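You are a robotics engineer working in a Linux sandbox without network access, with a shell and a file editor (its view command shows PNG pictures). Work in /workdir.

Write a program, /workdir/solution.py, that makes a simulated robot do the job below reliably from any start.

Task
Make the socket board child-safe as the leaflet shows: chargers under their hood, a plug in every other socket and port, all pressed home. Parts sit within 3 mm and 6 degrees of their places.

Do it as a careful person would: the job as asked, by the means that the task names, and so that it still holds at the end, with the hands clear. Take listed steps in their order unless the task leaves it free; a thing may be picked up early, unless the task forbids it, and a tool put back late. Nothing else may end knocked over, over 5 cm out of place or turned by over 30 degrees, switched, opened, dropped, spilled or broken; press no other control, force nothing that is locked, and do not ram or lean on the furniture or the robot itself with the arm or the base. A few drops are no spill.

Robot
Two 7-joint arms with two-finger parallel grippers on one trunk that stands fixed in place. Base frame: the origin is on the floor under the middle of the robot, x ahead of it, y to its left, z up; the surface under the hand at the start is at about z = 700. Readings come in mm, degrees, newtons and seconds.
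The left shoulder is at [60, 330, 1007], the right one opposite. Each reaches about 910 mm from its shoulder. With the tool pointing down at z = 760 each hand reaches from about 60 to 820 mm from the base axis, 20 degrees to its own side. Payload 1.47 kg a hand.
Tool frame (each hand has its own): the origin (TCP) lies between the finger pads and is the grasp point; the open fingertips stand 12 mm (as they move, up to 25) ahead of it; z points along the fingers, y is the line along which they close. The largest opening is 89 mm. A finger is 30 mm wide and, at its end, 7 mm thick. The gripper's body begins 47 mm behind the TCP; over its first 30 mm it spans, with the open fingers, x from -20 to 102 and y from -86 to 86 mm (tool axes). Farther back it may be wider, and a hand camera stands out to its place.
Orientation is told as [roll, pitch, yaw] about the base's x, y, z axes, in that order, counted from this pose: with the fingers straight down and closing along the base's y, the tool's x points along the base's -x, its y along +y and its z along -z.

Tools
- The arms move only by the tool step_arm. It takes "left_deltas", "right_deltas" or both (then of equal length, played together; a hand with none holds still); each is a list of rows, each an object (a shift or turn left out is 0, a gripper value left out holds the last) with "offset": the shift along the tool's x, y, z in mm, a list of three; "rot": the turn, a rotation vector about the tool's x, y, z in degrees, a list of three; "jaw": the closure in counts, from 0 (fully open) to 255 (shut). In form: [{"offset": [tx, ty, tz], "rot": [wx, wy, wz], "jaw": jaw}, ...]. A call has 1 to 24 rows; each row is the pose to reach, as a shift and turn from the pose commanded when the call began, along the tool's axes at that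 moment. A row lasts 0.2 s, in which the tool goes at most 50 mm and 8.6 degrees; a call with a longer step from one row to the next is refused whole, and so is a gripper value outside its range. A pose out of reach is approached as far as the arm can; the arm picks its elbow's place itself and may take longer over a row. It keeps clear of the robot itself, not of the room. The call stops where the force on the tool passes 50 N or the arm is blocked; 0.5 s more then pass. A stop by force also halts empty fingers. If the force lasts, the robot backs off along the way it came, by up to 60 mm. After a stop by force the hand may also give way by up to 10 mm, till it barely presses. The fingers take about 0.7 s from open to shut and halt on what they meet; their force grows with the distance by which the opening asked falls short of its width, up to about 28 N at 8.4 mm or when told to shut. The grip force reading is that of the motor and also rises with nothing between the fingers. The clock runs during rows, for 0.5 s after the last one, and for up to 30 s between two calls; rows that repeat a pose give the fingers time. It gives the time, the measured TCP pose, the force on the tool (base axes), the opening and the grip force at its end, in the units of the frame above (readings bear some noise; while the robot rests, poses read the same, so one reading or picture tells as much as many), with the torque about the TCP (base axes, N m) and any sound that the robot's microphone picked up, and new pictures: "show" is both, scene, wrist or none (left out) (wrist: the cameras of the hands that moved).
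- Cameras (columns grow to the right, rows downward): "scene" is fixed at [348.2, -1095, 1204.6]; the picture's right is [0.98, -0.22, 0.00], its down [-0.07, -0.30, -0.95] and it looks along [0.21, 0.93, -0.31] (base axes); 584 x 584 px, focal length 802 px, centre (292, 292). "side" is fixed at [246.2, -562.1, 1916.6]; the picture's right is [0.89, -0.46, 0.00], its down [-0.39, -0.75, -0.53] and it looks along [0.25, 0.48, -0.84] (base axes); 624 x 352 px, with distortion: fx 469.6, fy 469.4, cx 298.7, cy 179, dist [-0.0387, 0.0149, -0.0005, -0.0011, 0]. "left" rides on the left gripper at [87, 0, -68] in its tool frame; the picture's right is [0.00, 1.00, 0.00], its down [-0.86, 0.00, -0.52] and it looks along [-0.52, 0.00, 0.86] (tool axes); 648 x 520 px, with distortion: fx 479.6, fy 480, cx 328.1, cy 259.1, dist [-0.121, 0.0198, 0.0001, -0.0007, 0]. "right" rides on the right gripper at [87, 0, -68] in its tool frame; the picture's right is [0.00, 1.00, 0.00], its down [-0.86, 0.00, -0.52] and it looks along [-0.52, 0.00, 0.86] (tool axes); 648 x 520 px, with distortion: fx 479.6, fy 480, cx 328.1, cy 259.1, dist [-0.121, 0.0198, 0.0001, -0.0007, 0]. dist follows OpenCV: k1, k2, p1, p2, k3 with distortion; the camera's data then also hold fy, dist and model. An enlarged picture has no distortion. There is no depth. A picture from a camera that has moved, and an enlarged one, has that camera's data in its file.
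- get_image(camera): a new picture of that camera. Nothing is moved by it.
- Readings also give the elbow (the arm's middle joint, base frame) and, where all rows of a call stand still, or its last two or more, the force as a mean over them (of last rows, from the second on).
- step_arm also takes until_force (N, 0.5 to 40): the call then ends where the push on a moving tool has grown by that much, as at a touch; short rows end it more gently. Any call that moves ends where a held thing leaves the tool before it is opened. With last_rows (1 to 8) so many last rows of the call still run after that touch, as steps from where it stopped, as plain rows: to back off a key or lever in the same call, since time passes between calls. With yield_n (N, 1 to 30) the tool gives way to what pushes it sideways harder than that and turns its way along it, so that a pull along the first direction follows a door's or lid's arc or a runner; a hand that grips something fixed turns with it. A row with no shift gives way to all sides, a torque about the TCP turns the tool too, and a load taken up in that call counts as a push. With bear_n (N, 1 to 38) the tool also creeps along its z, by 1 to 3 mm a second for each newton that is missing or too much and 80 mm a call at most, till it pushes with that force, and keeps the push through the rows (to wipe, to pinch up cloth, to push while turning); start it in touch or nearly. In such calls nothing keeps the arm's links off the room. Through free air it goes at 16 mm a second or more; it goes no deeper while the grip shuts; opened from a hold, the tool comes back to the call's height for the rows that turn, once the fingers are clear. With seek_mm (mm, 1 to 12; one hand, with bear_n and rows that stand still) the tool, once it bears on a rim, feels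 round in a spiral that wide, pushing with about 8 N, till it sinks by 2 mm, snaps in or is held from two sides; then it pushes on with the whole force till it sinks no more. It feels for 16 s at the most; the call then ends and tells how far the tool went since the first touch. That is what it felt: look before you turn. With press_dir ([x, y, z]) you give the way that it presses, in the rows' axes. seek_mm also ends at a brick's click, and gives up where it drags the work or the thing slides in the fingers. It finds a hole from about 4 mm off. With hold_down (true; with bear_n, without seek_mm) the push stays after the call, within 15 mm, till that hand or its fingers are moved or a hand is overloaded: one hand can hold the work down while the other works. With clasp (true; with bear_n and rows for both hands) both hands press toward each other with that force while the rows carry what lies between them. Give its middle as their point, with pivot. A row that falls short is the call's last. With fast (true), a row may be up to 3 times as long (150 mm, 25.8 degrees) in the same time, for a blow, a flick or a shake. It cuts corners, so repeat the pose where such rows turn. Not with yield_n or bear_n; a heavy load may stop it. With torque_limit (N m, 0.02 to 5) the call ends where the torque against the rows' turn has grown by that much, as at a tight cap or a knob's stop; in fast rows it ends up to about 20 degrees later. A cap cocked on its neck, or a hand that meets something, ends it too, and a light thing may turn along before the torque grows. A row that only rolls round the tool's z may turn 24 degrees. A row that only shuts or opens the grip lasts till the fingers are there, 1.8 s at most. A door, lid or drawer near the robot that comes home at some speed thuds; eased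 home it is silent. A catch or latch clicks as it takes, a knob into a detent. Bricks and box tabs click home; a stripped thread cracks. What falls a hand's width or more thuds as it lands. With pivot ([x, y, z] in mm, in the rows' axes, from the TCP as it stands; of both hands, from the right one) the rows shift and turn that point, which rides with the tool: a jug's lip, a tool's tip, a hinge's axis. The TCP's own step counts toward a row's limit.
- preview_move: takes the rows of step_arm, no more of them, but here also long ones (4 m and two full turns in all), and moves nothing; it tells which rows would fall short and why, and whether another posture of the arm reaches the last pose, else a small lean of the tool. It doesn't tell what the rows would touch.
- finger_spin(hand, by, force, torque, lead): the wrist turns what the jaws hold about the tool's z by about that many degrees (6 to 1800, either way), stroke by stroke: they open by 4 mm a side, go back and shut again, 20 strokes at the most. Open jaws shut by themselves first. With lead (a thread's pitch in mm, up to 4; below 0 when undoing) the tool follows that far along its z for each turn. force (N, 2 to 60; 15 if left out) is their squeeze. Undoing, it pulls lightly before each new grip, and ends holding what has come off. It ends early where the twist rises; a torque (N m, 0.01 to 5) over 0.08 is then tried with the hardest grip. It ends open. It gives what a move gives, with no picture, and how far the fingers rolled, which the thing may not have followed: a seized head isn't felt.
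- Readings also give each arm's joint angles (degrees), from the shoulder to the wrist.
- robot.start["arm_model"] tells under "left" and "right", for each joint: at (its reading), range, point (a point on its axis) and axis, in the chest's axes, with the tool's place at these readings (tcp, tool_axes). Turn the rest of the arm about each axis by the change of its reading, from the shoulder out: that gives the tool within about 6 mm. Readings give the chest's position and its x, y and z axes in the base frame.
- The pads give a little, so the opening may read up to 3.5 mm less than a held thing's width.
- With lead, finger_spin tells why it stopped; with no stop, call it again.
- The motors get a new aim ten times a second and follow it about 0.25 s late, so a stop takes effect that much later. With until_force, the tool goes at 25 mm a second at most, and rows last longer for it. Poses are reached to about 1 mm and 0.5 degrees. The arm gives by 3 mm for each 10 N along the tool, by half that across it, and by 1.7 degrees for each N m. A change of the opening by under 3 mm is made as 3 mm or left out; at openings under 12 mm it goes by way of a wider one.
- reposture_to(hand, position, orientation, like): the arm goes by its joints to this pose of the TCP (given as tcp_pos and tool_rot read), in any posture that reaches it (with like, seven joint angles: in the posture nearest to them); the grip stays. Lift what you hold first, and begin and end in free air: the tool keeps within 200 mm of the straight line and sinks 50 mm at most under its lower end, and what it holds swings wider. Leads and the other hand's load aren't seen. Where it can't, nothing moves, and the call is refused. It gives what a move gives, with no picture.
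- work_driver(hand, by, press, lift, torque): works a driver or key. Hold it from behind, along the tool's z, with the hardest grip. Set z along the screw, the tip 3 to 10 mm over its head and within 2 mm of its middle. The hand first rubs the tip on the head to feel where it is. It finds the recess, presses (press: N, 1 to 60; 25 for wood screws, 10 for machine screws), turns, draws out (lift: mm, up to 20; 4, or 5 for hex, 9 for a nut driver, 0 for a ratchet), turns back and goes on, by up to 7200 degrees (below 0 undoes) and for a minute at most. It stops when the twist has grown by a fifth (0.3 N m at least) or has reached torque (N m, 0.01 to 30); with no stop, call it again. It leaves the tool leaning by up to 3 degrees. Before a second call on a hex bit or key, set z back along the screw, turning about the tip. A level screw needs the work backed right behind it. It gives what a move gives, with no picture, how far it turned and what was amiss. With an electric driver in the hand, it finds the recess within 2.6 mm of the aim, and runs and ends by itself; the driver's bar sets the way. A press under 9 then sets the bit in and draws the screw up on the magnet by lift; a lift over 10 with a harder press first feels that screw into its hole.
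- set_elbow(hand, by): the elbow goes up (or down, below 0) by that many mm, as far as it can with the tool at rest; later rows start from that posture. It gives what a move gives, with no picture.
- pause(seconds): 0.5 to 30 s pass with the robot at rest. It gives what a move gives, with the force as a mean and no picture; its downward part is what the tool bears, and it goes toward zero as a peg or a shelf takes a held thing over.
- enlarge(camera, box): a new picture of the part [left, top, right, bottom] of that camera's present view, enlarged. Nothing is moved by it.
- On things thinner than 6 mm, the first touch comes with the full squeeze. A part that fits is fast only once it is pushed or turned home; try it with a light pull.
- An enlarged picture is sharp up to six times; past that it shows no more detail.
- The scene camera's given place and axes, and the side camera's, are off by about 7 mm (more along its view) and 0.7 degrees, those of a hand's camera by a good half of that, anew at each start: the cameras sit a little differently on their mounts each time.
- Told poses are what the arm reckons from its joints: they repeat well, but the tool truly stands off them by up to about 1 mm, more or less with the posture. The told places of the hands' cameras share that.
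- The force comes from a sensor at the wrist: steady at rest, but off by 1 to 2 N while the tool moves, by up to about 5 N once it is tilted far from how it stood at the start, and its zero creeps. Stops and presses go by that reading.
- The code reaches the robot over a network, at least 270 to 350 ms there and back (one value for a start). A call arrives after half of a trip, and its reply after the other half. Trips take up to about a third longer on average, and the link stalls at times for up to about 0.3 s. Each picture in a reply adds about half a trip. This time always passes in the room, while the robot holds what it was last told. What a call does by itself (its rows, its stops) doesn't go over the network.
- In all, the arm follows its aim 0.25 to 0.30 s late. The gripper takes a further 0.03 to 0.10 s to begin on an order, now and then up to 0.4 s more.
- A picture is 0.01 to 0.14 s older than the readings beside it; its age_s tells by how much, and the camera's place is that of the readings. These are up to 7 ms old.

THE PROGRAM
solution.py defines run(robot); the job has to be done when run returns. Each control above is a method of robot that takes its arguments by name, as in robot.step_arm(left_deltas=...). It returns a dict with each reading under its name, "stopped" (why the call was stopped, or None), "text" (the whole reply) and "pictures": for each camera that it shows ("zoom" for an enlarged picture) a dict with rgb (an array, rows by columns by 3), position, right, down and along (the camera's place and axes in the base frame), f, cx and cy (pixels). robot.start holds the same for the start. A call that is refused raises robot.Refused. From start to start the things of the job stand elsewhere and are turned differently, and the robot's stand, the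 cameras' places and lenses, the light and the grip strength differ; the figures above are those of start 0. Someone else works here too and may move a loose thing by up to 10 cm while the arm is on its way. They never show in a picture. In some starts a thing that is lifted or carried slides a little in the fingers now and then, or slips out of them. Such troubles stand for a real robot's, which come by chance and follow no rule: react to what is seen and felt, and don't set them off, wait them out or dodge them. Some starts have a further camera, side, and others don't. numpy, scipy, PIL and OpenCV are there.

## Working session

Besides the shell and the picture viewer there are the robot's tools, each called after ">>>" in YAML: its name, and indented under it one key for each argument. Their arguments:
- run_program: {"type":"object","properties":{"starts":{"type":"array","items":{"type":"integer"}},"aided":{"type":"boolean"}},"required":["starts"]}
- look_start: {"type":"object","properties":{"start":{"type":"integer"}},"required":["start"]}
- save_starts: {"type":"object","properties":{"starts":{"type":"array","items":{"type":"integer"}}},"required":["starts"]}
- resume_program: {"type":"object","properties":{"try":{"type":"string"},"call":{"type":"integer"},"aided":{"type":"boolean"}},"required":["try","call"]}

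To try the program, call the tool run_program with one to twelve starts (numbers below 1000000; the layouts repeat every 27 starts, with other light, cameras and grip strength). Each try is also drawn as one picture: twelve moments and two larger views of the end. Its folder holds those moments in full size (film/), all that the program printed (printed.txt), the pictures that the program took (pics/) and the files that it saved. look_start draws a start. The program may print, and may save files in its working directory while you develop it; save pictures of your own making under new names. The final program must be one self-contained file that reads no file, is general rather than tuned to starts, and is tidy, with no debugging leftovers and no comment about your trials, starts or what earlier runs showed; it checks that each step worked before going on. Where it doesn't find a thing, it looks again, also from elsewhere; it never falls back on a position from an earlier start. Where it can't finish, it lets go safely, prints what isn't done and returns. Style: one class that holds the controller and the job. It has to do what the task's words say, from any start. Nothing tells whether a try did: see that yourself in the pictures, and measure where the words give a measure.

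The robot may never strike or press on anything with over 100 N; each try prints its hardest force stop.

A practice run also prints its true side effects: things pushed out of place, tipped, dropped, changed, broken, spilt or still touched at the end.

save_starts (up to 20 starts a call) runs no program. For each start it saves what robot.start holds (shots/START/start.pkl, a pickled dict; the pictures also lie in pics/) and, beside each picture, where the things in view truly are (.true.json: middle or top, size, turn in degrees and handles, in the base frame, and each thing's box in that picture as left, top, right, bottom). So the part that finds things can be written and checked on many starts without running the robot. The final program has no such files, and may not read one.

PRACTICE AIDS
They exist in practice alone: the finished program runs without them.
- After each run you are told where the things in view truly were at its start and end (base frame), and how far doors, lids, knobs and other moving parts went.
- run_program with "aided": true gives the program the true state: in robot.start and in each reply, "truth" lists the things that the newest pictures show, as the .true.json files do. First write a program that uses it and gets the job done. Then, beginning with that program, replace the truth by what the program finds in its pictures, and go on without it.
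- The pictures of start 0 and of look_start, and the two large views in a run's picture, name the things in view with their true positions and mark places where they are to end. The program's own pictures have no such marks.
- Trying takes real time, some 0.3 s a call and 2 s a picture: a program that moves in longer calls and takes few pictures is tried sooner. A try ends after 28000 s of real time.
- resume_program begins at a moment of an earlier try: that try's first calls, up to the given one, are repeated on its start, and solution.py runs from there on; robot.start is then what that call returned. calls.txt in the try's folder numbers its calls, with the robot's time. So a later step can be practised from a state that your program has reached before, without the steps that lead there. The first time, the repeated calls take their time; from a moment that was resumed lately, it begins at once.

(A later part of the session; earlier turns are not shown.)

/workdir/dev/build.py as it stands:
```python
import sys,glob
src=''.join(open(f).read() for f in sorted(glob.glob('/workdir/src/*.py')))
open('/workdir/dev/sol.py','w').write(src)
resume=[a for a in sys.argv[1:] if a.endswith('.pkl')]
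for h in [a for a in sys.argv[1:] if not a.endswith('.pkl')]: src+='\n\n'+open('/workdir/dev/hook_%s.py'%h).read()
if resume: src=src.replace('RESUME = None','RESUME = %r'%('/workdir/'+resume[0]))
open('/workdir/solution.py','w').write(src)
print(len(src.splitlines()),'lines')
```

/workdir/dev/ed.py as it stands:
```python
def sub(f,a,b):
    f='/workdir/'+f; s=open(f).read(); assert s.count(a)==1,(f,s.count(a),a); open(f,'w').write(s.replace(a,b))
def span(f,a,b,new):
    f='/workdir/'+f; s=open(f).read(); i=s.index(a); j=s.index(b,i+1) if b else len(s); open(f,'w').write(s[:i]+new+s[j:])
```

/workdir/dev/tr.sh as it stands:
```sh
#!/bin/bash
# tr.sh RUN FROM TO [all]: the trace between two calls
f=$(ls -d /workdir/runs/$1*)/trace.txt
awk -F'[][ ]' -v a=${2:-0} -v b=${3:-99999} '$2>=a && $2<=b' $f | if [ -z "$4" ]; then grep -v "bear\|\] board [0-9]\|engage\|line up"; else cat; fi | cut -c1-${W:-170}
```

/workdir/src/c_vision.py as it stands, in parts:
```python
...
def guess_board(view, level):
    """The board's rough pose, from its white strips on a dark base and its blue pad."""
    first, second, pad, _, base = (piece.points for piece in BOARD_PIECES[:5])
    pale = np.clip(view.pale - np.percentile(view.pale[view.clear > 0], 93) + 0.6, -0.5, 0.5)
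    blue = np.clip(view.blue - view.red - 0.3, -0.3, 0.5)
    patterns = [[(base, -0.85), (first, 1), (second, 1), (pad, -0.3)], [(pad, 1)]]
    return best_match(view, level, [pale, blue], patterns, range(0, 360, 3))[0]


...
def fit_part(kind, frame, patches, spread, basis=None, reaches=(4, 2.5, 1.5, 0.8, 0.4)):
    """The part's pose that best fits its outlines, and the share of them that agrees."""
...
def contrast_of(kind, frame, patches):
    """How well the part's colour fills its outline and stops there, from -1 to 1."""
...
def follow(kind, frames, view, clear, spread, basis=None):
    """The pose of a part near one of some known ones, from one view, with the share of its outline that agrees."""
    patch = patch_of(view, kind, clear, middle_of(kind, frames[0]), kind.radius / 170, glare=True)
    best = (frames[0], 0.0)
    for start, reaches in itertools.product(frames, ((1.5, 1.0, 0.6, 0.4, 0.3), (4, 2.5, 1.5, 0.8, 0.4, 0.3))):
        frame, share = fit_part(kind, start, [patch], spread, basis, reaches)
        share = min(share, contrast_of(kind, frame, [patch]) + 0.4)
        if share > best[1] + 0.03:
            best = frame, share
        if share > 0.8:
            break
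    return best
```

View /workdir/dev/m1.png

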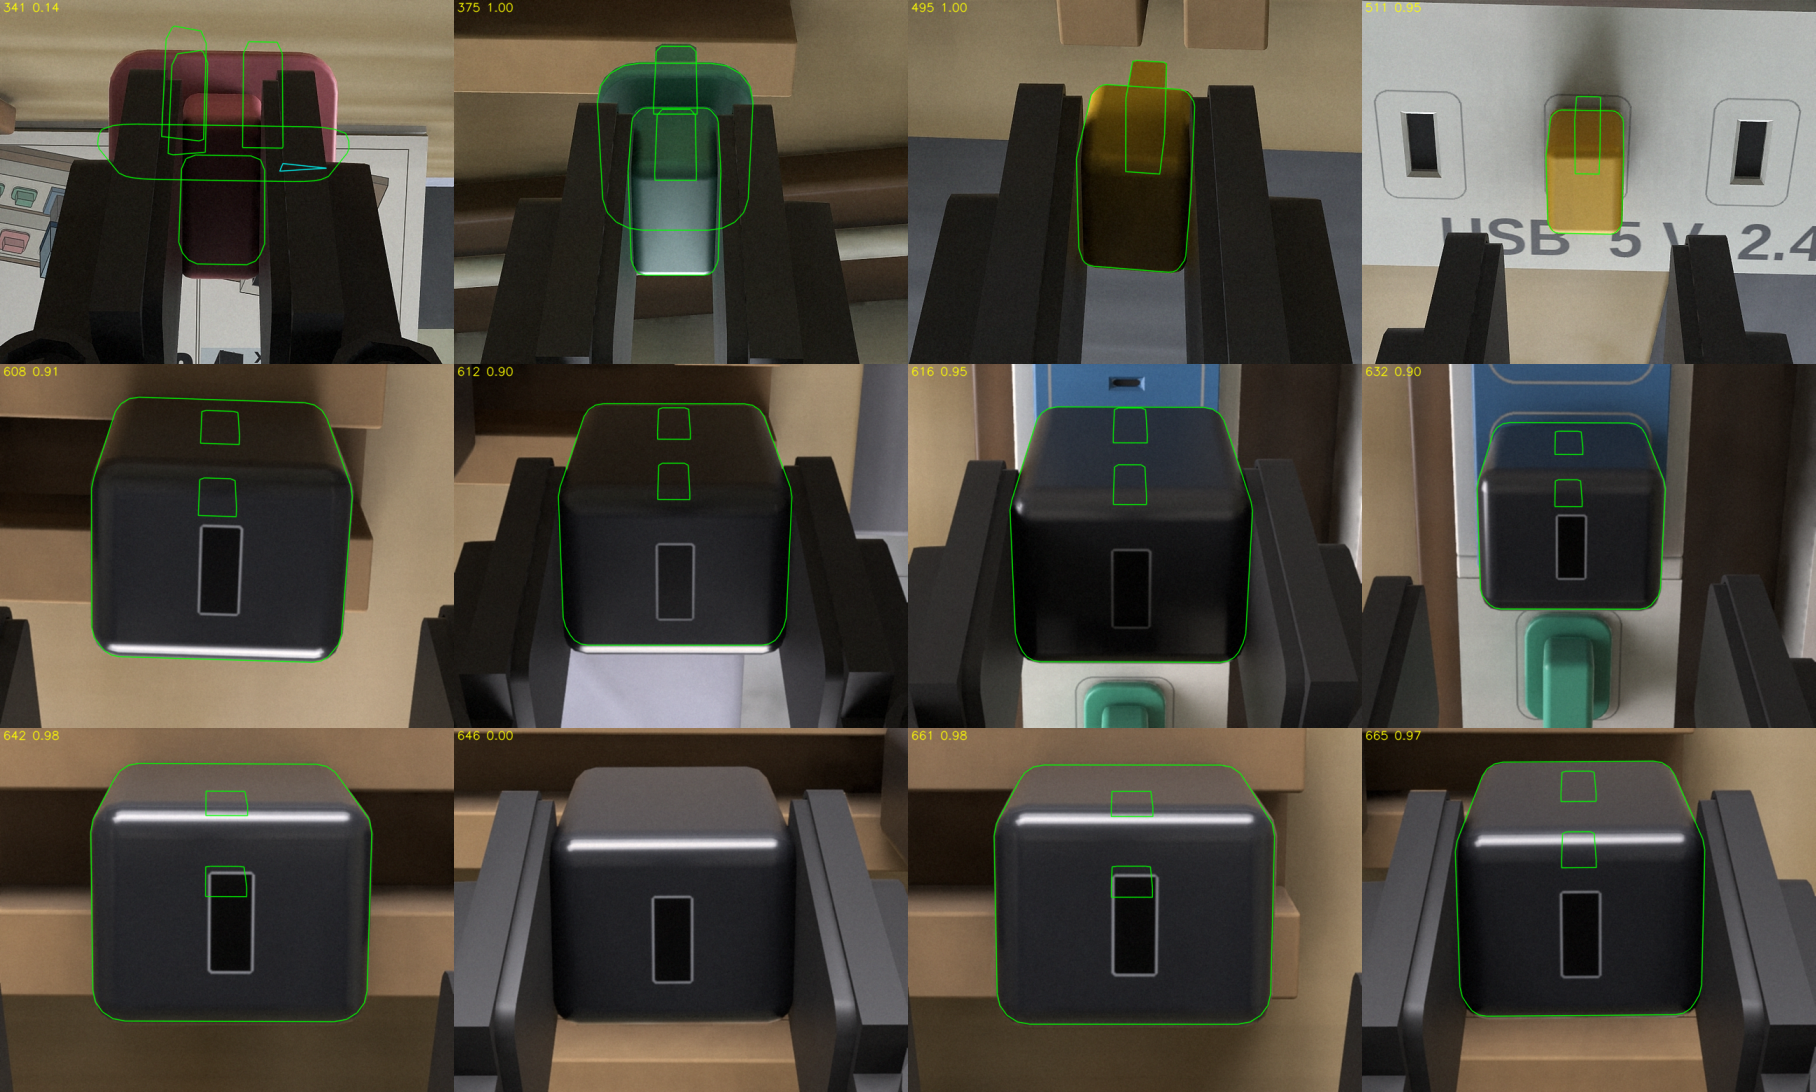

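```bash
cd /workdir/dev && python - <<'E'
from ed import *
span('src/c_vision.py','    for start, reaches in itertools.product(frames','    return best','''    for start in frames:
        for reaches in ((1.5, 1.0, 0.6, 0.4, 0.3), (4, 2.5, 1.5, 0.8, 0.4, 0.3)):
            frame, share = fit_part(kind, start, [patch], spread, basis, reaches)
            share = min(share, contrast_of(kind, frame, [patch]) + 0.4)
            if share > best[1] + 0.02:
                best = frame, share
        if best[1] > 0.8:
            break
''')
E
cd .. && python dev/build.py log trace runs/017_start11/state0632.pkl
```

```text
1945 lines
```

>>> resume_program:
  try: "017_start11"
  call: 632

```text
start 11: the program ran to its end; ended at 1278 s after 144 calls; force stops 0; side effects: none; picture: runs/018_start11/film.png
truly, at the start (base frame, mm): socket board middle [641.0, -74.0, 739.0], turned -173.0 degrees; wall charger middle [536.0, 405.0, 747.0], turned -90.0 degrees; wall charger middle [600.0, 405.0, 747.0], turned -90.0 degrees; wall charger middle [664.0, 405.0, 747.0], turned -90.0 degrees; three-pin safety plug middle [712.0, 498.0, 718.0], turned -10.0 degrees; three-pin safety plug middle [872.0, 307.0, 732.0], turned -173.0 degrees; three-pin safety plug middle [625.0, 145.0, 732.0], turned -5.0 degrees; three-pin safety plug middle [826.0, 422.0, 732.0], turned -72.0 degrees; three-pin safety plug middle [675.0, 543.0, 716.0], turned 145.0 degrees; three-pin safety plug middle [754.0, 374.0, 732.0], turned -53.0 degrees; two-pin safety plug middle [550.0, -245.0, 735.0], turned -90.0 degrees; two-pin safety plug middle [605.0, -245.0, 735.0], turned -90.0 degrees; two-pin safety plug middle [660.0, -245.0, 735.0], turned -90.0 degrees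; port plug middle [541.0, -320.0, 738.0], turned -90.0 degrees; port plug middle [587.0, -320.0, 738.0], turned -90.0 degrees; port plug middle [633.0, -320.0, 738.0], turned -90.0 degrees
truly, at the end (base frame, mm): socket board middle [638.0, -75.0, 739.0], turned -173.0 degrees; wall charger middle [722.0, -8.0, 777.0], turned 8.0 degrees; wall charger middle [760.0, -3.0, 777.0], turned -173.0 degrees; wall charger middle [799.0, 2.0, 777.0], turned -172.0 degrees; three-pin safety plug middle [634.0, -108.0, 756.0], turned -173.0 degrees; three-pin safety plug middle [745.0, -94.0, 757.0], turned -173.0 degrees; three-pin safety plug middle [800.0, -87.0, 757.0], turned -173.0 degrees; three-pin safety plug middle [689.0, -101.0, 757.0], turned -173.0 degrees; three-pin safety plug middle [578.0, -115.0, 756.0], turned -173.0 degrees; three-pin safety plug middle [523.0, -123.0, 755.0], turned -173.0 degrees; two-pin safety plug middle [670.0, -15.0, 757.0], turned 7.0 degrees; two-pin safety plug middle [628.0, -20.0, 756.0], turned 7.0 degrees; two-pin safety plug middle [587.0, -25.0, 756.0], turned 7.0 degrees; port plug middle [513.0, -35.0, 758.0], turned -172.0 degrees; port plug middle [454.0, -43.0, 758.0], turned 8.0 degrees; port plug middle [543.0, -31.0, 758.0], turned 7.0 degrees
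All parts are seated.
time 1278.1 calls 145
```

```bash
cd /workdir/dev && python sm.py 018; ./tr.sh 018 75 200 all | cut -c1-150 | grep -v "\] board [01]"
```

```text
# 018_start11

0 charg i.82/t1 L:w34,p23>1 h.81(-2,-1|-23)@18 h.82(1,2|24)@21 bl bl bl snap S-2.6/.76 
41 charg i.80/t1 L:w34,p30>0 bl bl bl snap S-1.5/.97 
80 hood i.93/t90 R:w56,p90>N i.86/t90 R:w14,p30>0 snap S0.1/.96
[75 1149] bear -11.1 [0.4, 0.2, 0.1] [-1.4, 0.8, 9.1] None
[76 1151] bear -5.7 [0.0, -0.7, -0.2] [1.3, -0.4, 3.5] None
[80 1155] seated charger [799.3, 1.5, 785.6] tilt 1 yaw 8 share 0.97 [-0.42, 0.16, -1.52]
[80 1155] === deliver hood [ 857. -283.  742.]
[81 1161] straighten left [ 32.  58.  -7.  58. -20.  43.  49.]
[89 1175] inspect hood [857.1, -283.0, 742.1] tilt 90 yaw 158 share 0.93
[89 1175] plan right w 56.6 skew 0 seat None cost 12.1 pitch 90 end [795.3, -325.4, 781.9] tilt 90 tooltilt 30
[93 1184] before the grasp hood [857.4, -282.9, 743.4] tilt 90 yaw 158 share 1.00
[97 1192] in hand hood [857.5, -282.9, 782.5] tilt 90 yaw 158 share 1.00 moved [0.8, -0.2, 0.7] [0.1, 0.2, -0.1]
[112 1221] inspect hood [771.5, -340.4, 782.3] tilt 90 yaw 33 share 0.86
[112 1221] plan right w 14.0 skew 0 seat 0 cost 5.3 pitch 30 end [761.8, -3.4, 759.1] tilt 0 tooltilt 30
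[115 1226] before the grasp hood [771.4, -340.7, 781.8] tilt 90 yaw 35 share 1.00
[119 1233] in hand hood [771.0, -341.0, 821.3] tilt 89 yaw 38 share 0.99 moved [-0.3, -0.1, 0.3] [0.2, 0.8, -0.3]
[125 1242] in hand hood [759.3, -4.5, 851.2] tilt 1 yaw -172 share 1.00 moved [0.9, 0.1, -0.9] [-0.1, -1.1, 0.0]
[129 1248] in hand hood [760.4, -3.7, 800.8] tilt 1 yaw -173 share 1.00 moved [0.1, 0.0, -0.0] [0.0, -0.1, -0.0]
[129 1248] line up 1.2 0.4
[130 1252] engage [-0.8, 0.1, -5.0] [0.1, 0.2, 0.0]
[130 1252] engage [-0.8, 0.1, -5.0] [0.1, 0.2, 0.0]
[130 1252] engage [-0.8, 0.1, -5.0] [0.1, 0.2, 0.0]
[131 1254] bear 5.6 [-0.3, 0.4, 0.0] [2.4, 1.9, 4.0] None
[132 1255] bear 5.6 [0.0, 0.6, -0.0] [2.8, 1.9, 9.0] None
[133 1257] bear 5.6 [0.3, 0.3, -0.1] [0.4, 0.0, 15.3] None
[134 1259] bear 5.6 [-0.0, 0.3, -0.1] [0.0, -0.1, 19.0] None
[135 1260] bear 5.6 [-0.4, 0.5, 0.2] [3.2, 1.1, 23.1] snap
[136 1262] bear -12.0 [-0.3, 0.4, 0.1] [-3.5, -1.7, 13.8] None
[137 1264] bear -9.0 [0.3, -0.6, 0.1] [-0.4, 0.4, 5.4] None
[138 1266] bear -3.1 [0.3, -0.7, 0.1] [-0.2, 0.3, 3.3] None
[142 1269] seated hood [762.2, -3.1, 788.7] tilt 1 yaw -173 share 0.96 [-0.02, -0.01, 0.1]
[144 1278] straighten right [ 48.  48. -29.  80.  18.  29.  12.]
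```

View /workdir/runs/018_start11/film.png

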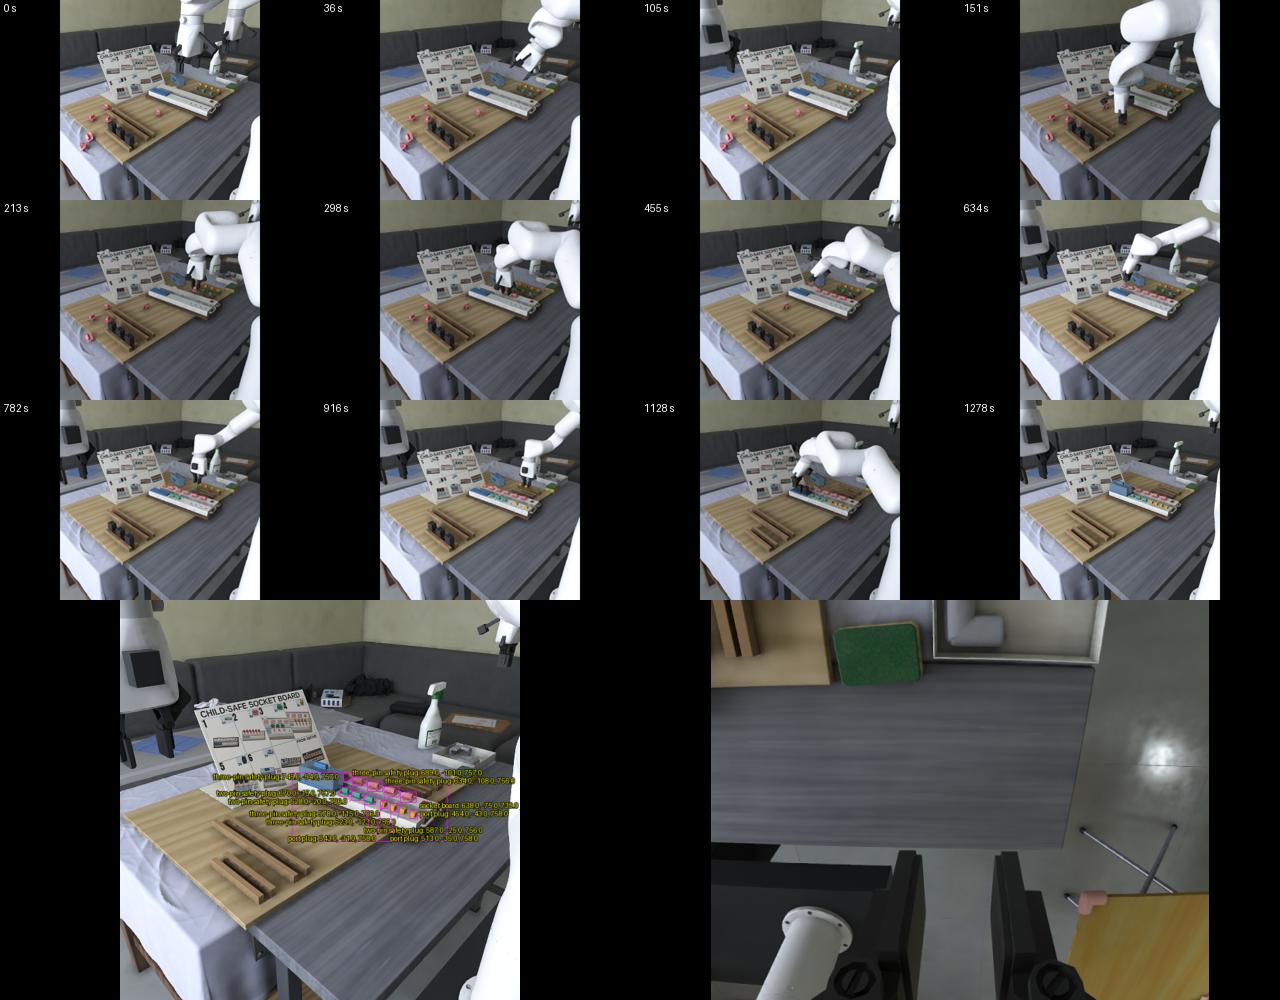

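```bash
cd /workdir; wc -l src/*.py; ls runs | tail -5; cat dev/build.py
```

```text
  226 src/a_geometry.py
  146 src/b_shapes.py
  460 src/c_vision.py
  113 src/d_map.py
  257 src/e_plan.py
  293 src/f_job.py
  333 src/g_handle.py
 1828 total
014_start11
015_start11
016_start11
017_start11
018_start11
import sys,glob
src=''.join(open(f).read() for f in sorted(glob.glob('/workdir/src/*.py')))
open('/workdir/dev/sol.py','w').write(src)
resume=[a for a in sys.argv[1:] if a.endswith('.pkl')]
for h in [a for a in sys.argv[1:] if not a.endswith('.pkl')]: src+='\n\n'+open('/workdir/dev/hook_%s.py'%h).read()
if resume: src=src.replace('RESUME = None','RESUME = %r'%('/workdir/'+resume[0]))
open('/workdir/solution.py','w').write(src)
print(len(src.splitlines()),'lines')
```

```bash
cd /workdir; cat src/a_geometry.py src/b_shapes.py
```

```text
"""Makes the socket board child-safe: safety plugs, port plugs, chargers, then the hood.

Lengths are in mm, forces in N; poses are 4 x 4 matrices in the base frame unless named otherwise.
"""
import itertools
from functools import lru_cache
from types import SimpleNamespace

import cv2
import numpy as np
from scipy.ndimage import maximum_filter1d
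from scipy.optimize import least_squares
from scipy.spatial import ConvexHull
from scipy.spatial.transform import Rotation, Slerp

# ---------------------------------------------------------------- poses

UP = np.array([0.0, 0.0, 1.0])
FINGERS_DOWN = np.diag([-1.0, 1.0, -1.0])


def unit(v):
    return v / (np.linalg.norm(v, axis=-1, keepdims=True) + 1e-12)


def wrap(degrees):
    return (degrees + 180.0) % 360.0 - 180.0


def turn(rotvec):
    """Rotation matrices of rotation vectors given in degrees."""
    return Rotation.from_rotvec(np.array(rotvec, float), degrees=True).as_matrix()


def rotvec_of(rotation):
    return Rotation.from_matrix(rotation).as_rotvec(degrees=True)


def about(axis, degrees):
    """Rotation matrices about the coordinate axis with this index."""
    angle = np.radians(degrees)
    i, j = (axis + 1) % 3, (axis + 2) % 3
    out = np.zeros(np.shape(angle) + (3, 3))
    out[..., axis, axis] = 1.0
    out[..., i, i] = out[..., j, j] = np.cos(angle)
    out[..., j, i] = np.sin(angle)
    out[..., i, j] = -np.sin(angle)
    return out


def pose(position=(0, 0, 0), rotation=np.eye(3)):
    position = np.asarray(position, float)
    out = np.zeros(np.broadcast_shapes(position.shape[:-1], rotation.shape[:-2]) + (4, 4))
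    out[..., :3, :3], out[..., :3, 3], out[..., 3, 3] = rotation, position, 1.0
    return out


def inverse(frame):
    rotation = np.swapaxes(frame[..., :3, :3], -1, -2)
    return pose(-np.einsum("...ij,...j->...i", rotation, frame[..., :3, 3]), rotation)


def apply(frame, points):
    """Points (n, 3) carried by one pose, or by each of many."""
    return np.asarray(points, float) @ np.swapaxes(frame[..., :3, :3], -1, -2) + frame[..., None, :3, 3]


def shifted(frame, offset):
    out = frame.copy()
    out[..., :3, 3] += offset
    return out


def apart(a, b):
    """Distance and angle between two poses."""
    return np.linalg.norm(a[:3, 3] - b[:3, 3]), np.linalg.norm(rotvec_of(a[:3, :3].T @ b[:3, :3]))


def angle_between(a, b):
    return np.degrees(np.arccos(np.clip(np.sum(unit(a) * unit(b), -1), -1.0, 1.0)))


def swing(start, end):
    """Rotation vector of the shortest turn from one direction to another."""
    axis = np.cross(start, end)
    if np.linalg.norm(axis) < 1e-9:
        axis = np.cross(start, [1.0, 0.0, 0.0])
    return unit(axis) * angle_between(start, end)


def lattice(*axes):
    return np.stack(np.meshgrid(*axes, indexing="ij"), -1).reshape(-1, len(axes)).astype(float)


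# ---------------------------------------------------------------- the arm

UPPER_ARM = np.array([52.5, 0.0, 293.0])
FOREARM = np.array([-77.5, 0.0, 342.5])
WRIST_TO_TCP = np.array([-76.0, 0.0, 246.8])
FLANGE = np.diag([-1.0, -1.0, 1.0])
EASY_STRETCH, FULL_STRETCH = 615.0, 646.5


def arm_of(start, hand):
    """Shoulder, joint signs and joint ranges of one arm."""
    model = start["arm_model"][hand]
    side = np.sign(model["axis"][0][2])
    return SimpleNamespace(shoulder=np.add(start["chest position"], model["point"][0]),
                           signs=np.array([side, 1, side, 1, side, 1, side]), ranges=np.array(model["range"]))


def stretch(arm, tools):
    """Least distance from shoulder to wrist that these tool poses need."""
    axis = tools[..., :3, 2]
    flange = tools[..., :3, 3] - WRIST_TO_TCP[2] * axis - arm.shoulder
    along = np.sum(flange * axis, -1)
    across = np.sqrt(np.maximum(np.sum(flange * flange, -1) - along ** 2, 0.0))
    return np.hypot(across + WRIST_TO_TCP[0], along)


def posture(arm, tool):
    """The easiest elbow-up joint angles for a tool pose and their cost, or None if there are none."""
    q7 = np.arange(-168.0, 169.0, 3.0)
    hand = tool[:3, :3] @ FLANGE @ about(2, -q7)
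    wrist = tool[:3, 3] - hand @ WRIST_TO_TCP - arm.shoulder
    span = np.linalg.norm(wrist, axis=1)
    upper, fore = np.linalg.norm(UPPER_ARM), np.linalg.norm(FOREARM)
    bend = np.arccos(np.clip((span ** 2 - upper ** 2 - fore ** 2) / (2 * upper * fore), -1, 1))
    q4 = np.degrees(bend) + angle_between(UPPER_ARM, FOREARM)
    in_forearm = about(1, -q4) @ UPPER_ARM + FOREARM
    in_hand = np.einsum("nji,nj->ni", hand, wrist)
    ratio = in_forearm[:, 2] / np.hypot(in_hand[:, 0], in_hand[:, 2])
    best = None
    for wrist_side, shoulder_side in itertools.product((1, -1), repeat=2):
        q6 = wrap(np.degrees(wrist_side * np.arccos(np.clip(ratio, -1, 1))
                             - np.arctan2(in_hand[:, 0], in_hand[:, 2])))
        bent = np.einsum("nij,nj->ni", about(1, q6), in_hand)
        q5 = wrap(np.degrees(np.arctan2(0.0, in_forearm[:, 0]) - np.arctan2(bent[:, 1], bent[:, 0])))
        top = hand @ about(1, -q6) @ about(2, -q5) @ about(1, -q4)
        q1 = np.degrees(np.arctan2(shoulder_side * top[:, 1, 2], shoulder_side * top[:, 0, 2]))
        q2 = shoulder_side * np.degrees(np.arccos(np.clip(top[:, 2, 2], -1, 1)))
        q3 = np.degrees(np.arctan2(shoulder_side * top[:, 2, 1], -shoulder_side * top[:, 2, 0]))
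        joints = np.stack([q1, q2, q3, q4, q5, q6, q7], 1) * arm.signs
        free = ((joints > arm.ranges[:, 0] + 5) & (joints < arm.ranges[:, 1] - 5)).all(1)
        normal = top[:, :, 1]
        lean = angle_between(normal, np.cross(UP, wrist))
        cost = ((lean / 30) ** 2 + (q5 / 70) ** 2 + (q3 / 120) ** 2 + (np.maximum(abs(q7) - 145, 0) / 15) ** 2
                + np.maximum(span - EASY_STRETCH, 0) / 10 + np.maximum(q6 - 120, 0) / 15)
        cost[~free | (span > FULL_STRETCH) | (abs(ratio) > 1) | (lean > 50) | (abs(q5) > 105) | (q6 < 12)] = np.inf
        i = np.argmin(cost)
        if np.isfinite(cost[i]) and (best is None or cost[i] < best.cost):
            best = SimpleNamespace(joints=joints[i], cost=cost[i], lean=lean[i])
    return best


def elbow_lean(arm, joints):
    """How far the plane of the arm leans from the upright at these joint angles."""
    q1, q2, q3, q4 = (joints * arm.signs)[:4]
    top = about(2, q1) @ about(1, q2) @ about(2, q3)
    return angle_between(top[:, 1], np.cross(UP, top @ (UPPER_ARM + about(1, q4) @ FOREARM)))


def lean_and_spin(rotation):
    """A tool's orientation as a lean from straight down, after a spin about the vertical."""
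    lean = swing(-UP, rotation[:, 2])
    upright = turn(-lean) @ rotation @ FINGERS_DOWN
    return lean, np.degrees(np.arctan2(upright[1, 0], upright[0, 0]))


def tool_rotation(lean, spin):
    return turn(lean) @ about(2, spin) @ FINGERS_DOWN


# ---------------------------------------------------------------- the gripper

FULL_GAP = 88.8
FINGER_HALF, FINGER_THICK, PAD_LENGTH = 15.3, 7.0, 38.0
CAMERA_MOUNT = pose([87.0, 0.0, -68.0], about(1, -31.14) @ about(2, 90.0))


def tip_reach(gap):
    """How far the fingertips stand ahead of the TCP."""
    return np.sqrt(55.0 ** 2 - (gap / 2 - 8.5) ** 2) - 29.6


def finger_boxes(gap):
    """Opposite corners of the pads, their backs and the knuckles, in the tool frame."""
    tip, inner = tip_reach(gap), gap / 2
    one = np.array([[[-FINGER_HALF, inner, tip - 40], [FINGER_HALF, inner + FINGER_THICK, tip]],
                    [[-8.5, inner + FINGER_THICK, tip - 40], [8.5, inner + 14, tip - 8.5]],
                    [[-14.0, inner + 1, tip - 62], [14.0, inner + 21, tip - 40]]])
    return np.concatenate([one, one * [1, -1, 1]])


def box_corners(low, high):
    return lattice(*zip(low, high))


def box_edges(low, high, step):
    """Points along the edges of a box."""
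    ticks = [np.linspace(a, b, int(np.ceil(abs(b - a) / step)) + 1) for a, b in zip(low, high)]
    points = lattice(*ticks)
    return points[(np.isclose(points, low) | np.isclose(points, high)).sum(1) >= 2]


@lru_cache(maxsize=None)
def finger_points(gap):
    """Outline of the front ends of both fingers."""
    boxes = finger_boxes(gap)[[0, 1, 3, 4]]
    return np.vstack([box_edges(*box, 7.7 if i % 2 else 5.2) for i, box in enumerate(boxes)])


@lru_cache(maxsize=None)
def body_points(gap):
    """Outline of the knuckles, the gripper's body, its camera and the wrist."""
    tip, inner = tip_reach(gap), gap / 2
    knuckles = [box_edges(*box, 15.0) for box in finger_boxes(gap)[[2, 5]]]
    links = lattice([-7, 7], [-0.39 * gap - 52, 0.39 * gap + 52], [tip - 66, tip - 82])
    housing = [box_edges([-25, -51, -60], [25, 51, -46], 17.0), box_edges([-37, -48, -153], [37, 48, -125], 30.0),
               box_edges([-57, -18, -119], [-30, 18, -82], 13.0)]
    camera = apply(CAMERA_MOUNT, box_edges([-20, -15, -27], [20, 15, 0], 14.0))
    rings = [apply(pose([0, 0, z], about(2, np.arange(0, 360, 45))), [[40, 0, 0]])[:, 0] for z in (-180, -230, -285)]
    return np.vstack(knuckles + [links, [[0, inner + 33, tip - 55], [0, -inner - 33, tip - 55]]]
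                     + housing + [camera] + rings)


# ---------------------------------------------------------------- the things of the job

def block(size, centre, corner=0.0, edge=0.0):
    """A convex piece: a box with rounded upright corners and rounded rims."""
    half = np.array(size) / 2
    points = []
    for quarter, arc, rim, side in lattice(range(4), np.linspace(0, 90, 5), (0, 45, 90), (-1, 1)):
        heading, rim = np.radians(quarter * 90 + arc), np.radians(rim)
        middle = np.radians(quarter * 90 + 45)
        flat = np.sign([np.cos(middle), np.sin(middle)]) * (half[:2] - corner)
        flat += (corner - edge + edge * np.cos(rim)) * np.array([np.cos(heading), np.sin(heading)])
        points.append([*flat, side * (half[2] - edge + edge * np.sin(rim))])
    return SimpleNamespace(frame=pose(centre), half=half, round=corner, edge=edge, pin=False,
                           points=np.unique(np.round(points, 4), axis=0) + centre)


def blade(size, x, y, yaw=0.0, taper=(0.35, 0.8, 2.0)):
    """A convex piece: a flat pin with a tapered tip that hangs under the seating plane."""
    half = np.array(size) / 2
    frame = pose([x, y, -half[2]], about(2, yaw))
    shank = box_corners(-half + [0, 0, taper[2]], half)
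    tip = box_corners(-half + [taper[0], taper[1], 0], half * [1, 1, -1] - [taper[0], taper[1], 0])
    return SimpleNamespace(frame=frame, half=half, pin=True, points=apply(frame, np.vstack([shank, tip])))


def rectangle(x, y, z, width, height, corner, step=4.0):
    """Points and outward normals along the straight sides of a level, rounded rectangle."""
    half, points, normals = (width / 2, height / 2), [], []
    for axis, sign in itertools.product((0, 1), (-1, 1)):
        run = half[1 - axis] - corner
        for along in np.linspace(-run, run, max(3, int(2 * run / step) + 1)):
            point, normal = np.array([x, y, z], float), np.zeros(3)
            point[axis] += sign * half[axis]
            point[1 - axis] += along
            normal[axis] = sign
            points.append(point)
            normals.append(normal)
    return np.array(points), np.array(normals)


def resting_ways(pieces, middle):
    """The ways a part can lie on a level surface: its rotation, its height and how far it may rock."""
    points = np.vstack([piece.points for piece in pieces])
    ways = []
    for plane in np.unique(np.round(ConvexHull(points).equations, 3), axis=0):
        rotation = turn(swing(unit(plane[:3]), -UP))
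        placed = (points - middle) @ rotation.T
        depth = -placed[:, 2].min()
        feet = cv2.convexHull(placed[placed[:, 2] < 0.25 - depth, :2].astype(np.float32))
        margin = cv2.pointPolygonTest(feet, (0.0, 0.0), True) if len(feet) > 2 else -1.0
        if margin > 1.0:
            ways.append(SimpleNamespace(rotation=rotation, height=depth - (rotation @ middle)[2],
                                        rock=np.degrees(np.arctan2(margin, depth)), depth=depth))
    kept = []
    for way in sorted(ways, key=lambda way: (round(way.depth, 1), -way.rock)):
        if all(angle_between(way.rotation[2], other.rotation[2]) > 12 for other in kept):
            kept.append(way)
    return kept


def part(name, pieces, seats, grips, entry, press, mark=None, outlet=None):
    """A kind of part. Its frame lies where it meets the board, with z up when it is seated.

    grips lists (piece, closing axis, whether it can be pressed home so); entry is the height at which it
    begins to engage, press the force that seats it. A keyed plug has a mark; a charger has an outlet and bare pins.
    """
    volumes = [np.prod(piece.half) for piece in pieces]
    middle = np.average([piece.frame[:3, 3] for piece in pieces], axis=0, weights=volumes)
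    points = np.vstack([piece.points for piece in pieces])
    return SimpleNamespace(name=name, pieces=pieces, seats=[pose(seat) for seat in seats], grips=grips, entry=entry,
                           press=press, mark=mark, outlet=outlet, middle=middle, points=points,
                           shadow=ConvexHull(points).area / 4.4,
                           coloured=[piece for piece in pieces if not (outlet and piece.pin)],
                           radius=np.linalg.norm(points - middle, axis=1).max(), top=points[:, 2].max(),
                           twins=[pose()] if mark is not None else [pose(), pose(rotation=about(2, 180))],
                           ways=resting_ways(pieces, middle))


def middle_of(kind, frame):
    return apply(frame, kind.middle[None])[..., 0, :]


def placed(kind, rotation, middle):
    """The pose of a part that has this rotation and its middle here."""
    return pose(middle - rotation @ kind.middle, rotation)


def turn_between(kind, a, b):
    """The angle between two poses of a part, whichever of its like ends is taken."""
    return min(apart(a @ twin, b)[1] for twin in kind.twins)


STRIP_Y, STRIP_SIZE, BOARD_HEIGHT, PAD_HEIGHT = 44.0, (399.0, 56.0), 41.5, 8.0

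THREE_PIN = part(
    "three-pin plug",
    [block((24, 12, 14), (0, 0, 10), 2.0, 2.0), block((36, 36, 3), (0, 0, 1.5), 6.0, 1.0),
     blade((1.5, 6.3, 17), 0, 6.1), blade((1.5, 6.3, 17), -6.8, -6.15, -30), blade((1.5, 6.3, 17), 6.8, -6.15, 30)],
    seats=[(-160 + 56 * i, STRIP_Y, 0) for i in range(6)],
    grips=[(0, 1, True), (0, 0, True), (1, 0, False), (1, 1, False)], entry=17.0, press=30.0,
    mark=np.array([[-4.0, 9.0, 3.1], [4.0, 9.0, 3.1], [0.0, 16.0, 3.1]]))
TWO_PIN = part(
    "two-pin plug",
    [block((20, 12, 14), (0, 0, 10), 2.0, 2.0), block((30, 22, 3), (0, 0, 1.5), 6.0, 1.0),
     blade((1.5, 6.3, 16), -6.3, 0), blade((1.5, 6.3, 16), 6.3, 0)],
    seats=[(-40 + 42 * i, -STRIP_Y, 0) for i in range(3)],
    grips=[(0, 1, True), (0, 0, True), (1, 0, False), (1, 1, False)], entry=16.0, press=30.0)
PORT_PLUG = part(
    "port plug",
    [block((13, 18, 15), (0, 0, 7.5), 2.0, 2.0), blade((4.5, 12, 9), 0, 0, taper=(0.5, 0.5, 1.0))],
    seats=[(88 + 30 * i, -STRIP_Y, 0) for i in range(4)],
    grips=[(0, 1, True), (0, 0, True), (0, 2, False)], entry=9.0, press=24.0)
CHARGER = part(
    "charger",
    [block((28, 34, 40), (0, 0, 20), 4.0, 4.0), blade((1.5, 6.3, 16), -6.3, 0), blade((1.5, 6.3, 16), 6.3, 0)],
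    seats=[(-170 + 39 * i, -STRIP_Y, PAD_HEIGHT) for i in range(3)],
    grips=[(0, 1, True), (0, 0, True)], entry=16.0, press=30.0, outlet=rectangle(0, 0, 40, 12.1, 5.2, 1.0, 1.4))
HOOD = part(
    "hood",
    [block((44, 14, 16), (0, 0, 64.6), 3.0, 3.0), block((131, 51, 56.6), (0, 0, 28.3), 0.5, 0.5)],
    seats=[(-132, -STRIP_Y, 0)],
    grips=[(0, 1, True), (0, 0, True), (1, 1, True), (1, 2, False)], entry=PAD_HEIGHT, press=30.0)
LEAFLET_ORDER = (THREE_PIN, TWO_PIN, PORT_PLUG, CHARGER, HOOD)

BOARD_PIECES = [block((*STRIP_SIZE, 30), (0, STRIP_Y, -15)), block((*STRIP_SIZE, 30), (0, -STRIP_Y, -15)),
                block((123, 43, PAD_HEIGHT), (-132, -STRIP_Y, PAD_HEIGHT / 2)), block((24, 26, 8), (172, STRIP_Y, 4)),
                block((432, 202, 22), (1, 11, -31)), block((50, 34, 30), (-122, 92, -15))]


def board_lines():
    """The printed outlines round the sockets (dark or light lines) and the strips' rims (shade 0)."""
    printed = [(THREE_PIN, 39.7, 39.7, 8, -1), (TWO_PIN, 32.3, 26.7, 6, -1), (PORT_PLUG, 15.2, 22.8, 4, -1),
               (CHARGER, 32.2, 35.8, 7, 1)]
    runs = [(*rectangle(*seat[:3, 3], width, height, corner), shade)
            for kind, width, height, corner, shade in printed for seat in kind.seats]
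    runs += [(*rectangle(0, y, 0, *STRIP_SIZE, 4, 7.0), 0) for y in (STRIP_Y, -STRIP_Y)]
    return SimpleNamespace(points=np.vstack([run[0] for run in runs]), normals=np.vstack([run[1] for run in runs]),
                           shade=np.concatenate([np.full(len(run[0]), run[2]) for run in runs]))


BOARD_LINES = board_lines()
LEAFLET_WIDTH, LEAFLET_SLOPE = 425.0, np.array([150.0, 0.0, 265.0])
TABLE_LEVEL, MAT_HEIGHT, RACK_HEIGHT, RAIL_WIDTH = 700.0, 15.0, 20.0, 12.0
CELL, MAP_CORNER, MAP_SIZE = 2.0, np.array([50.0, -900.0]), np.array([1300.0, 1800.0])
```

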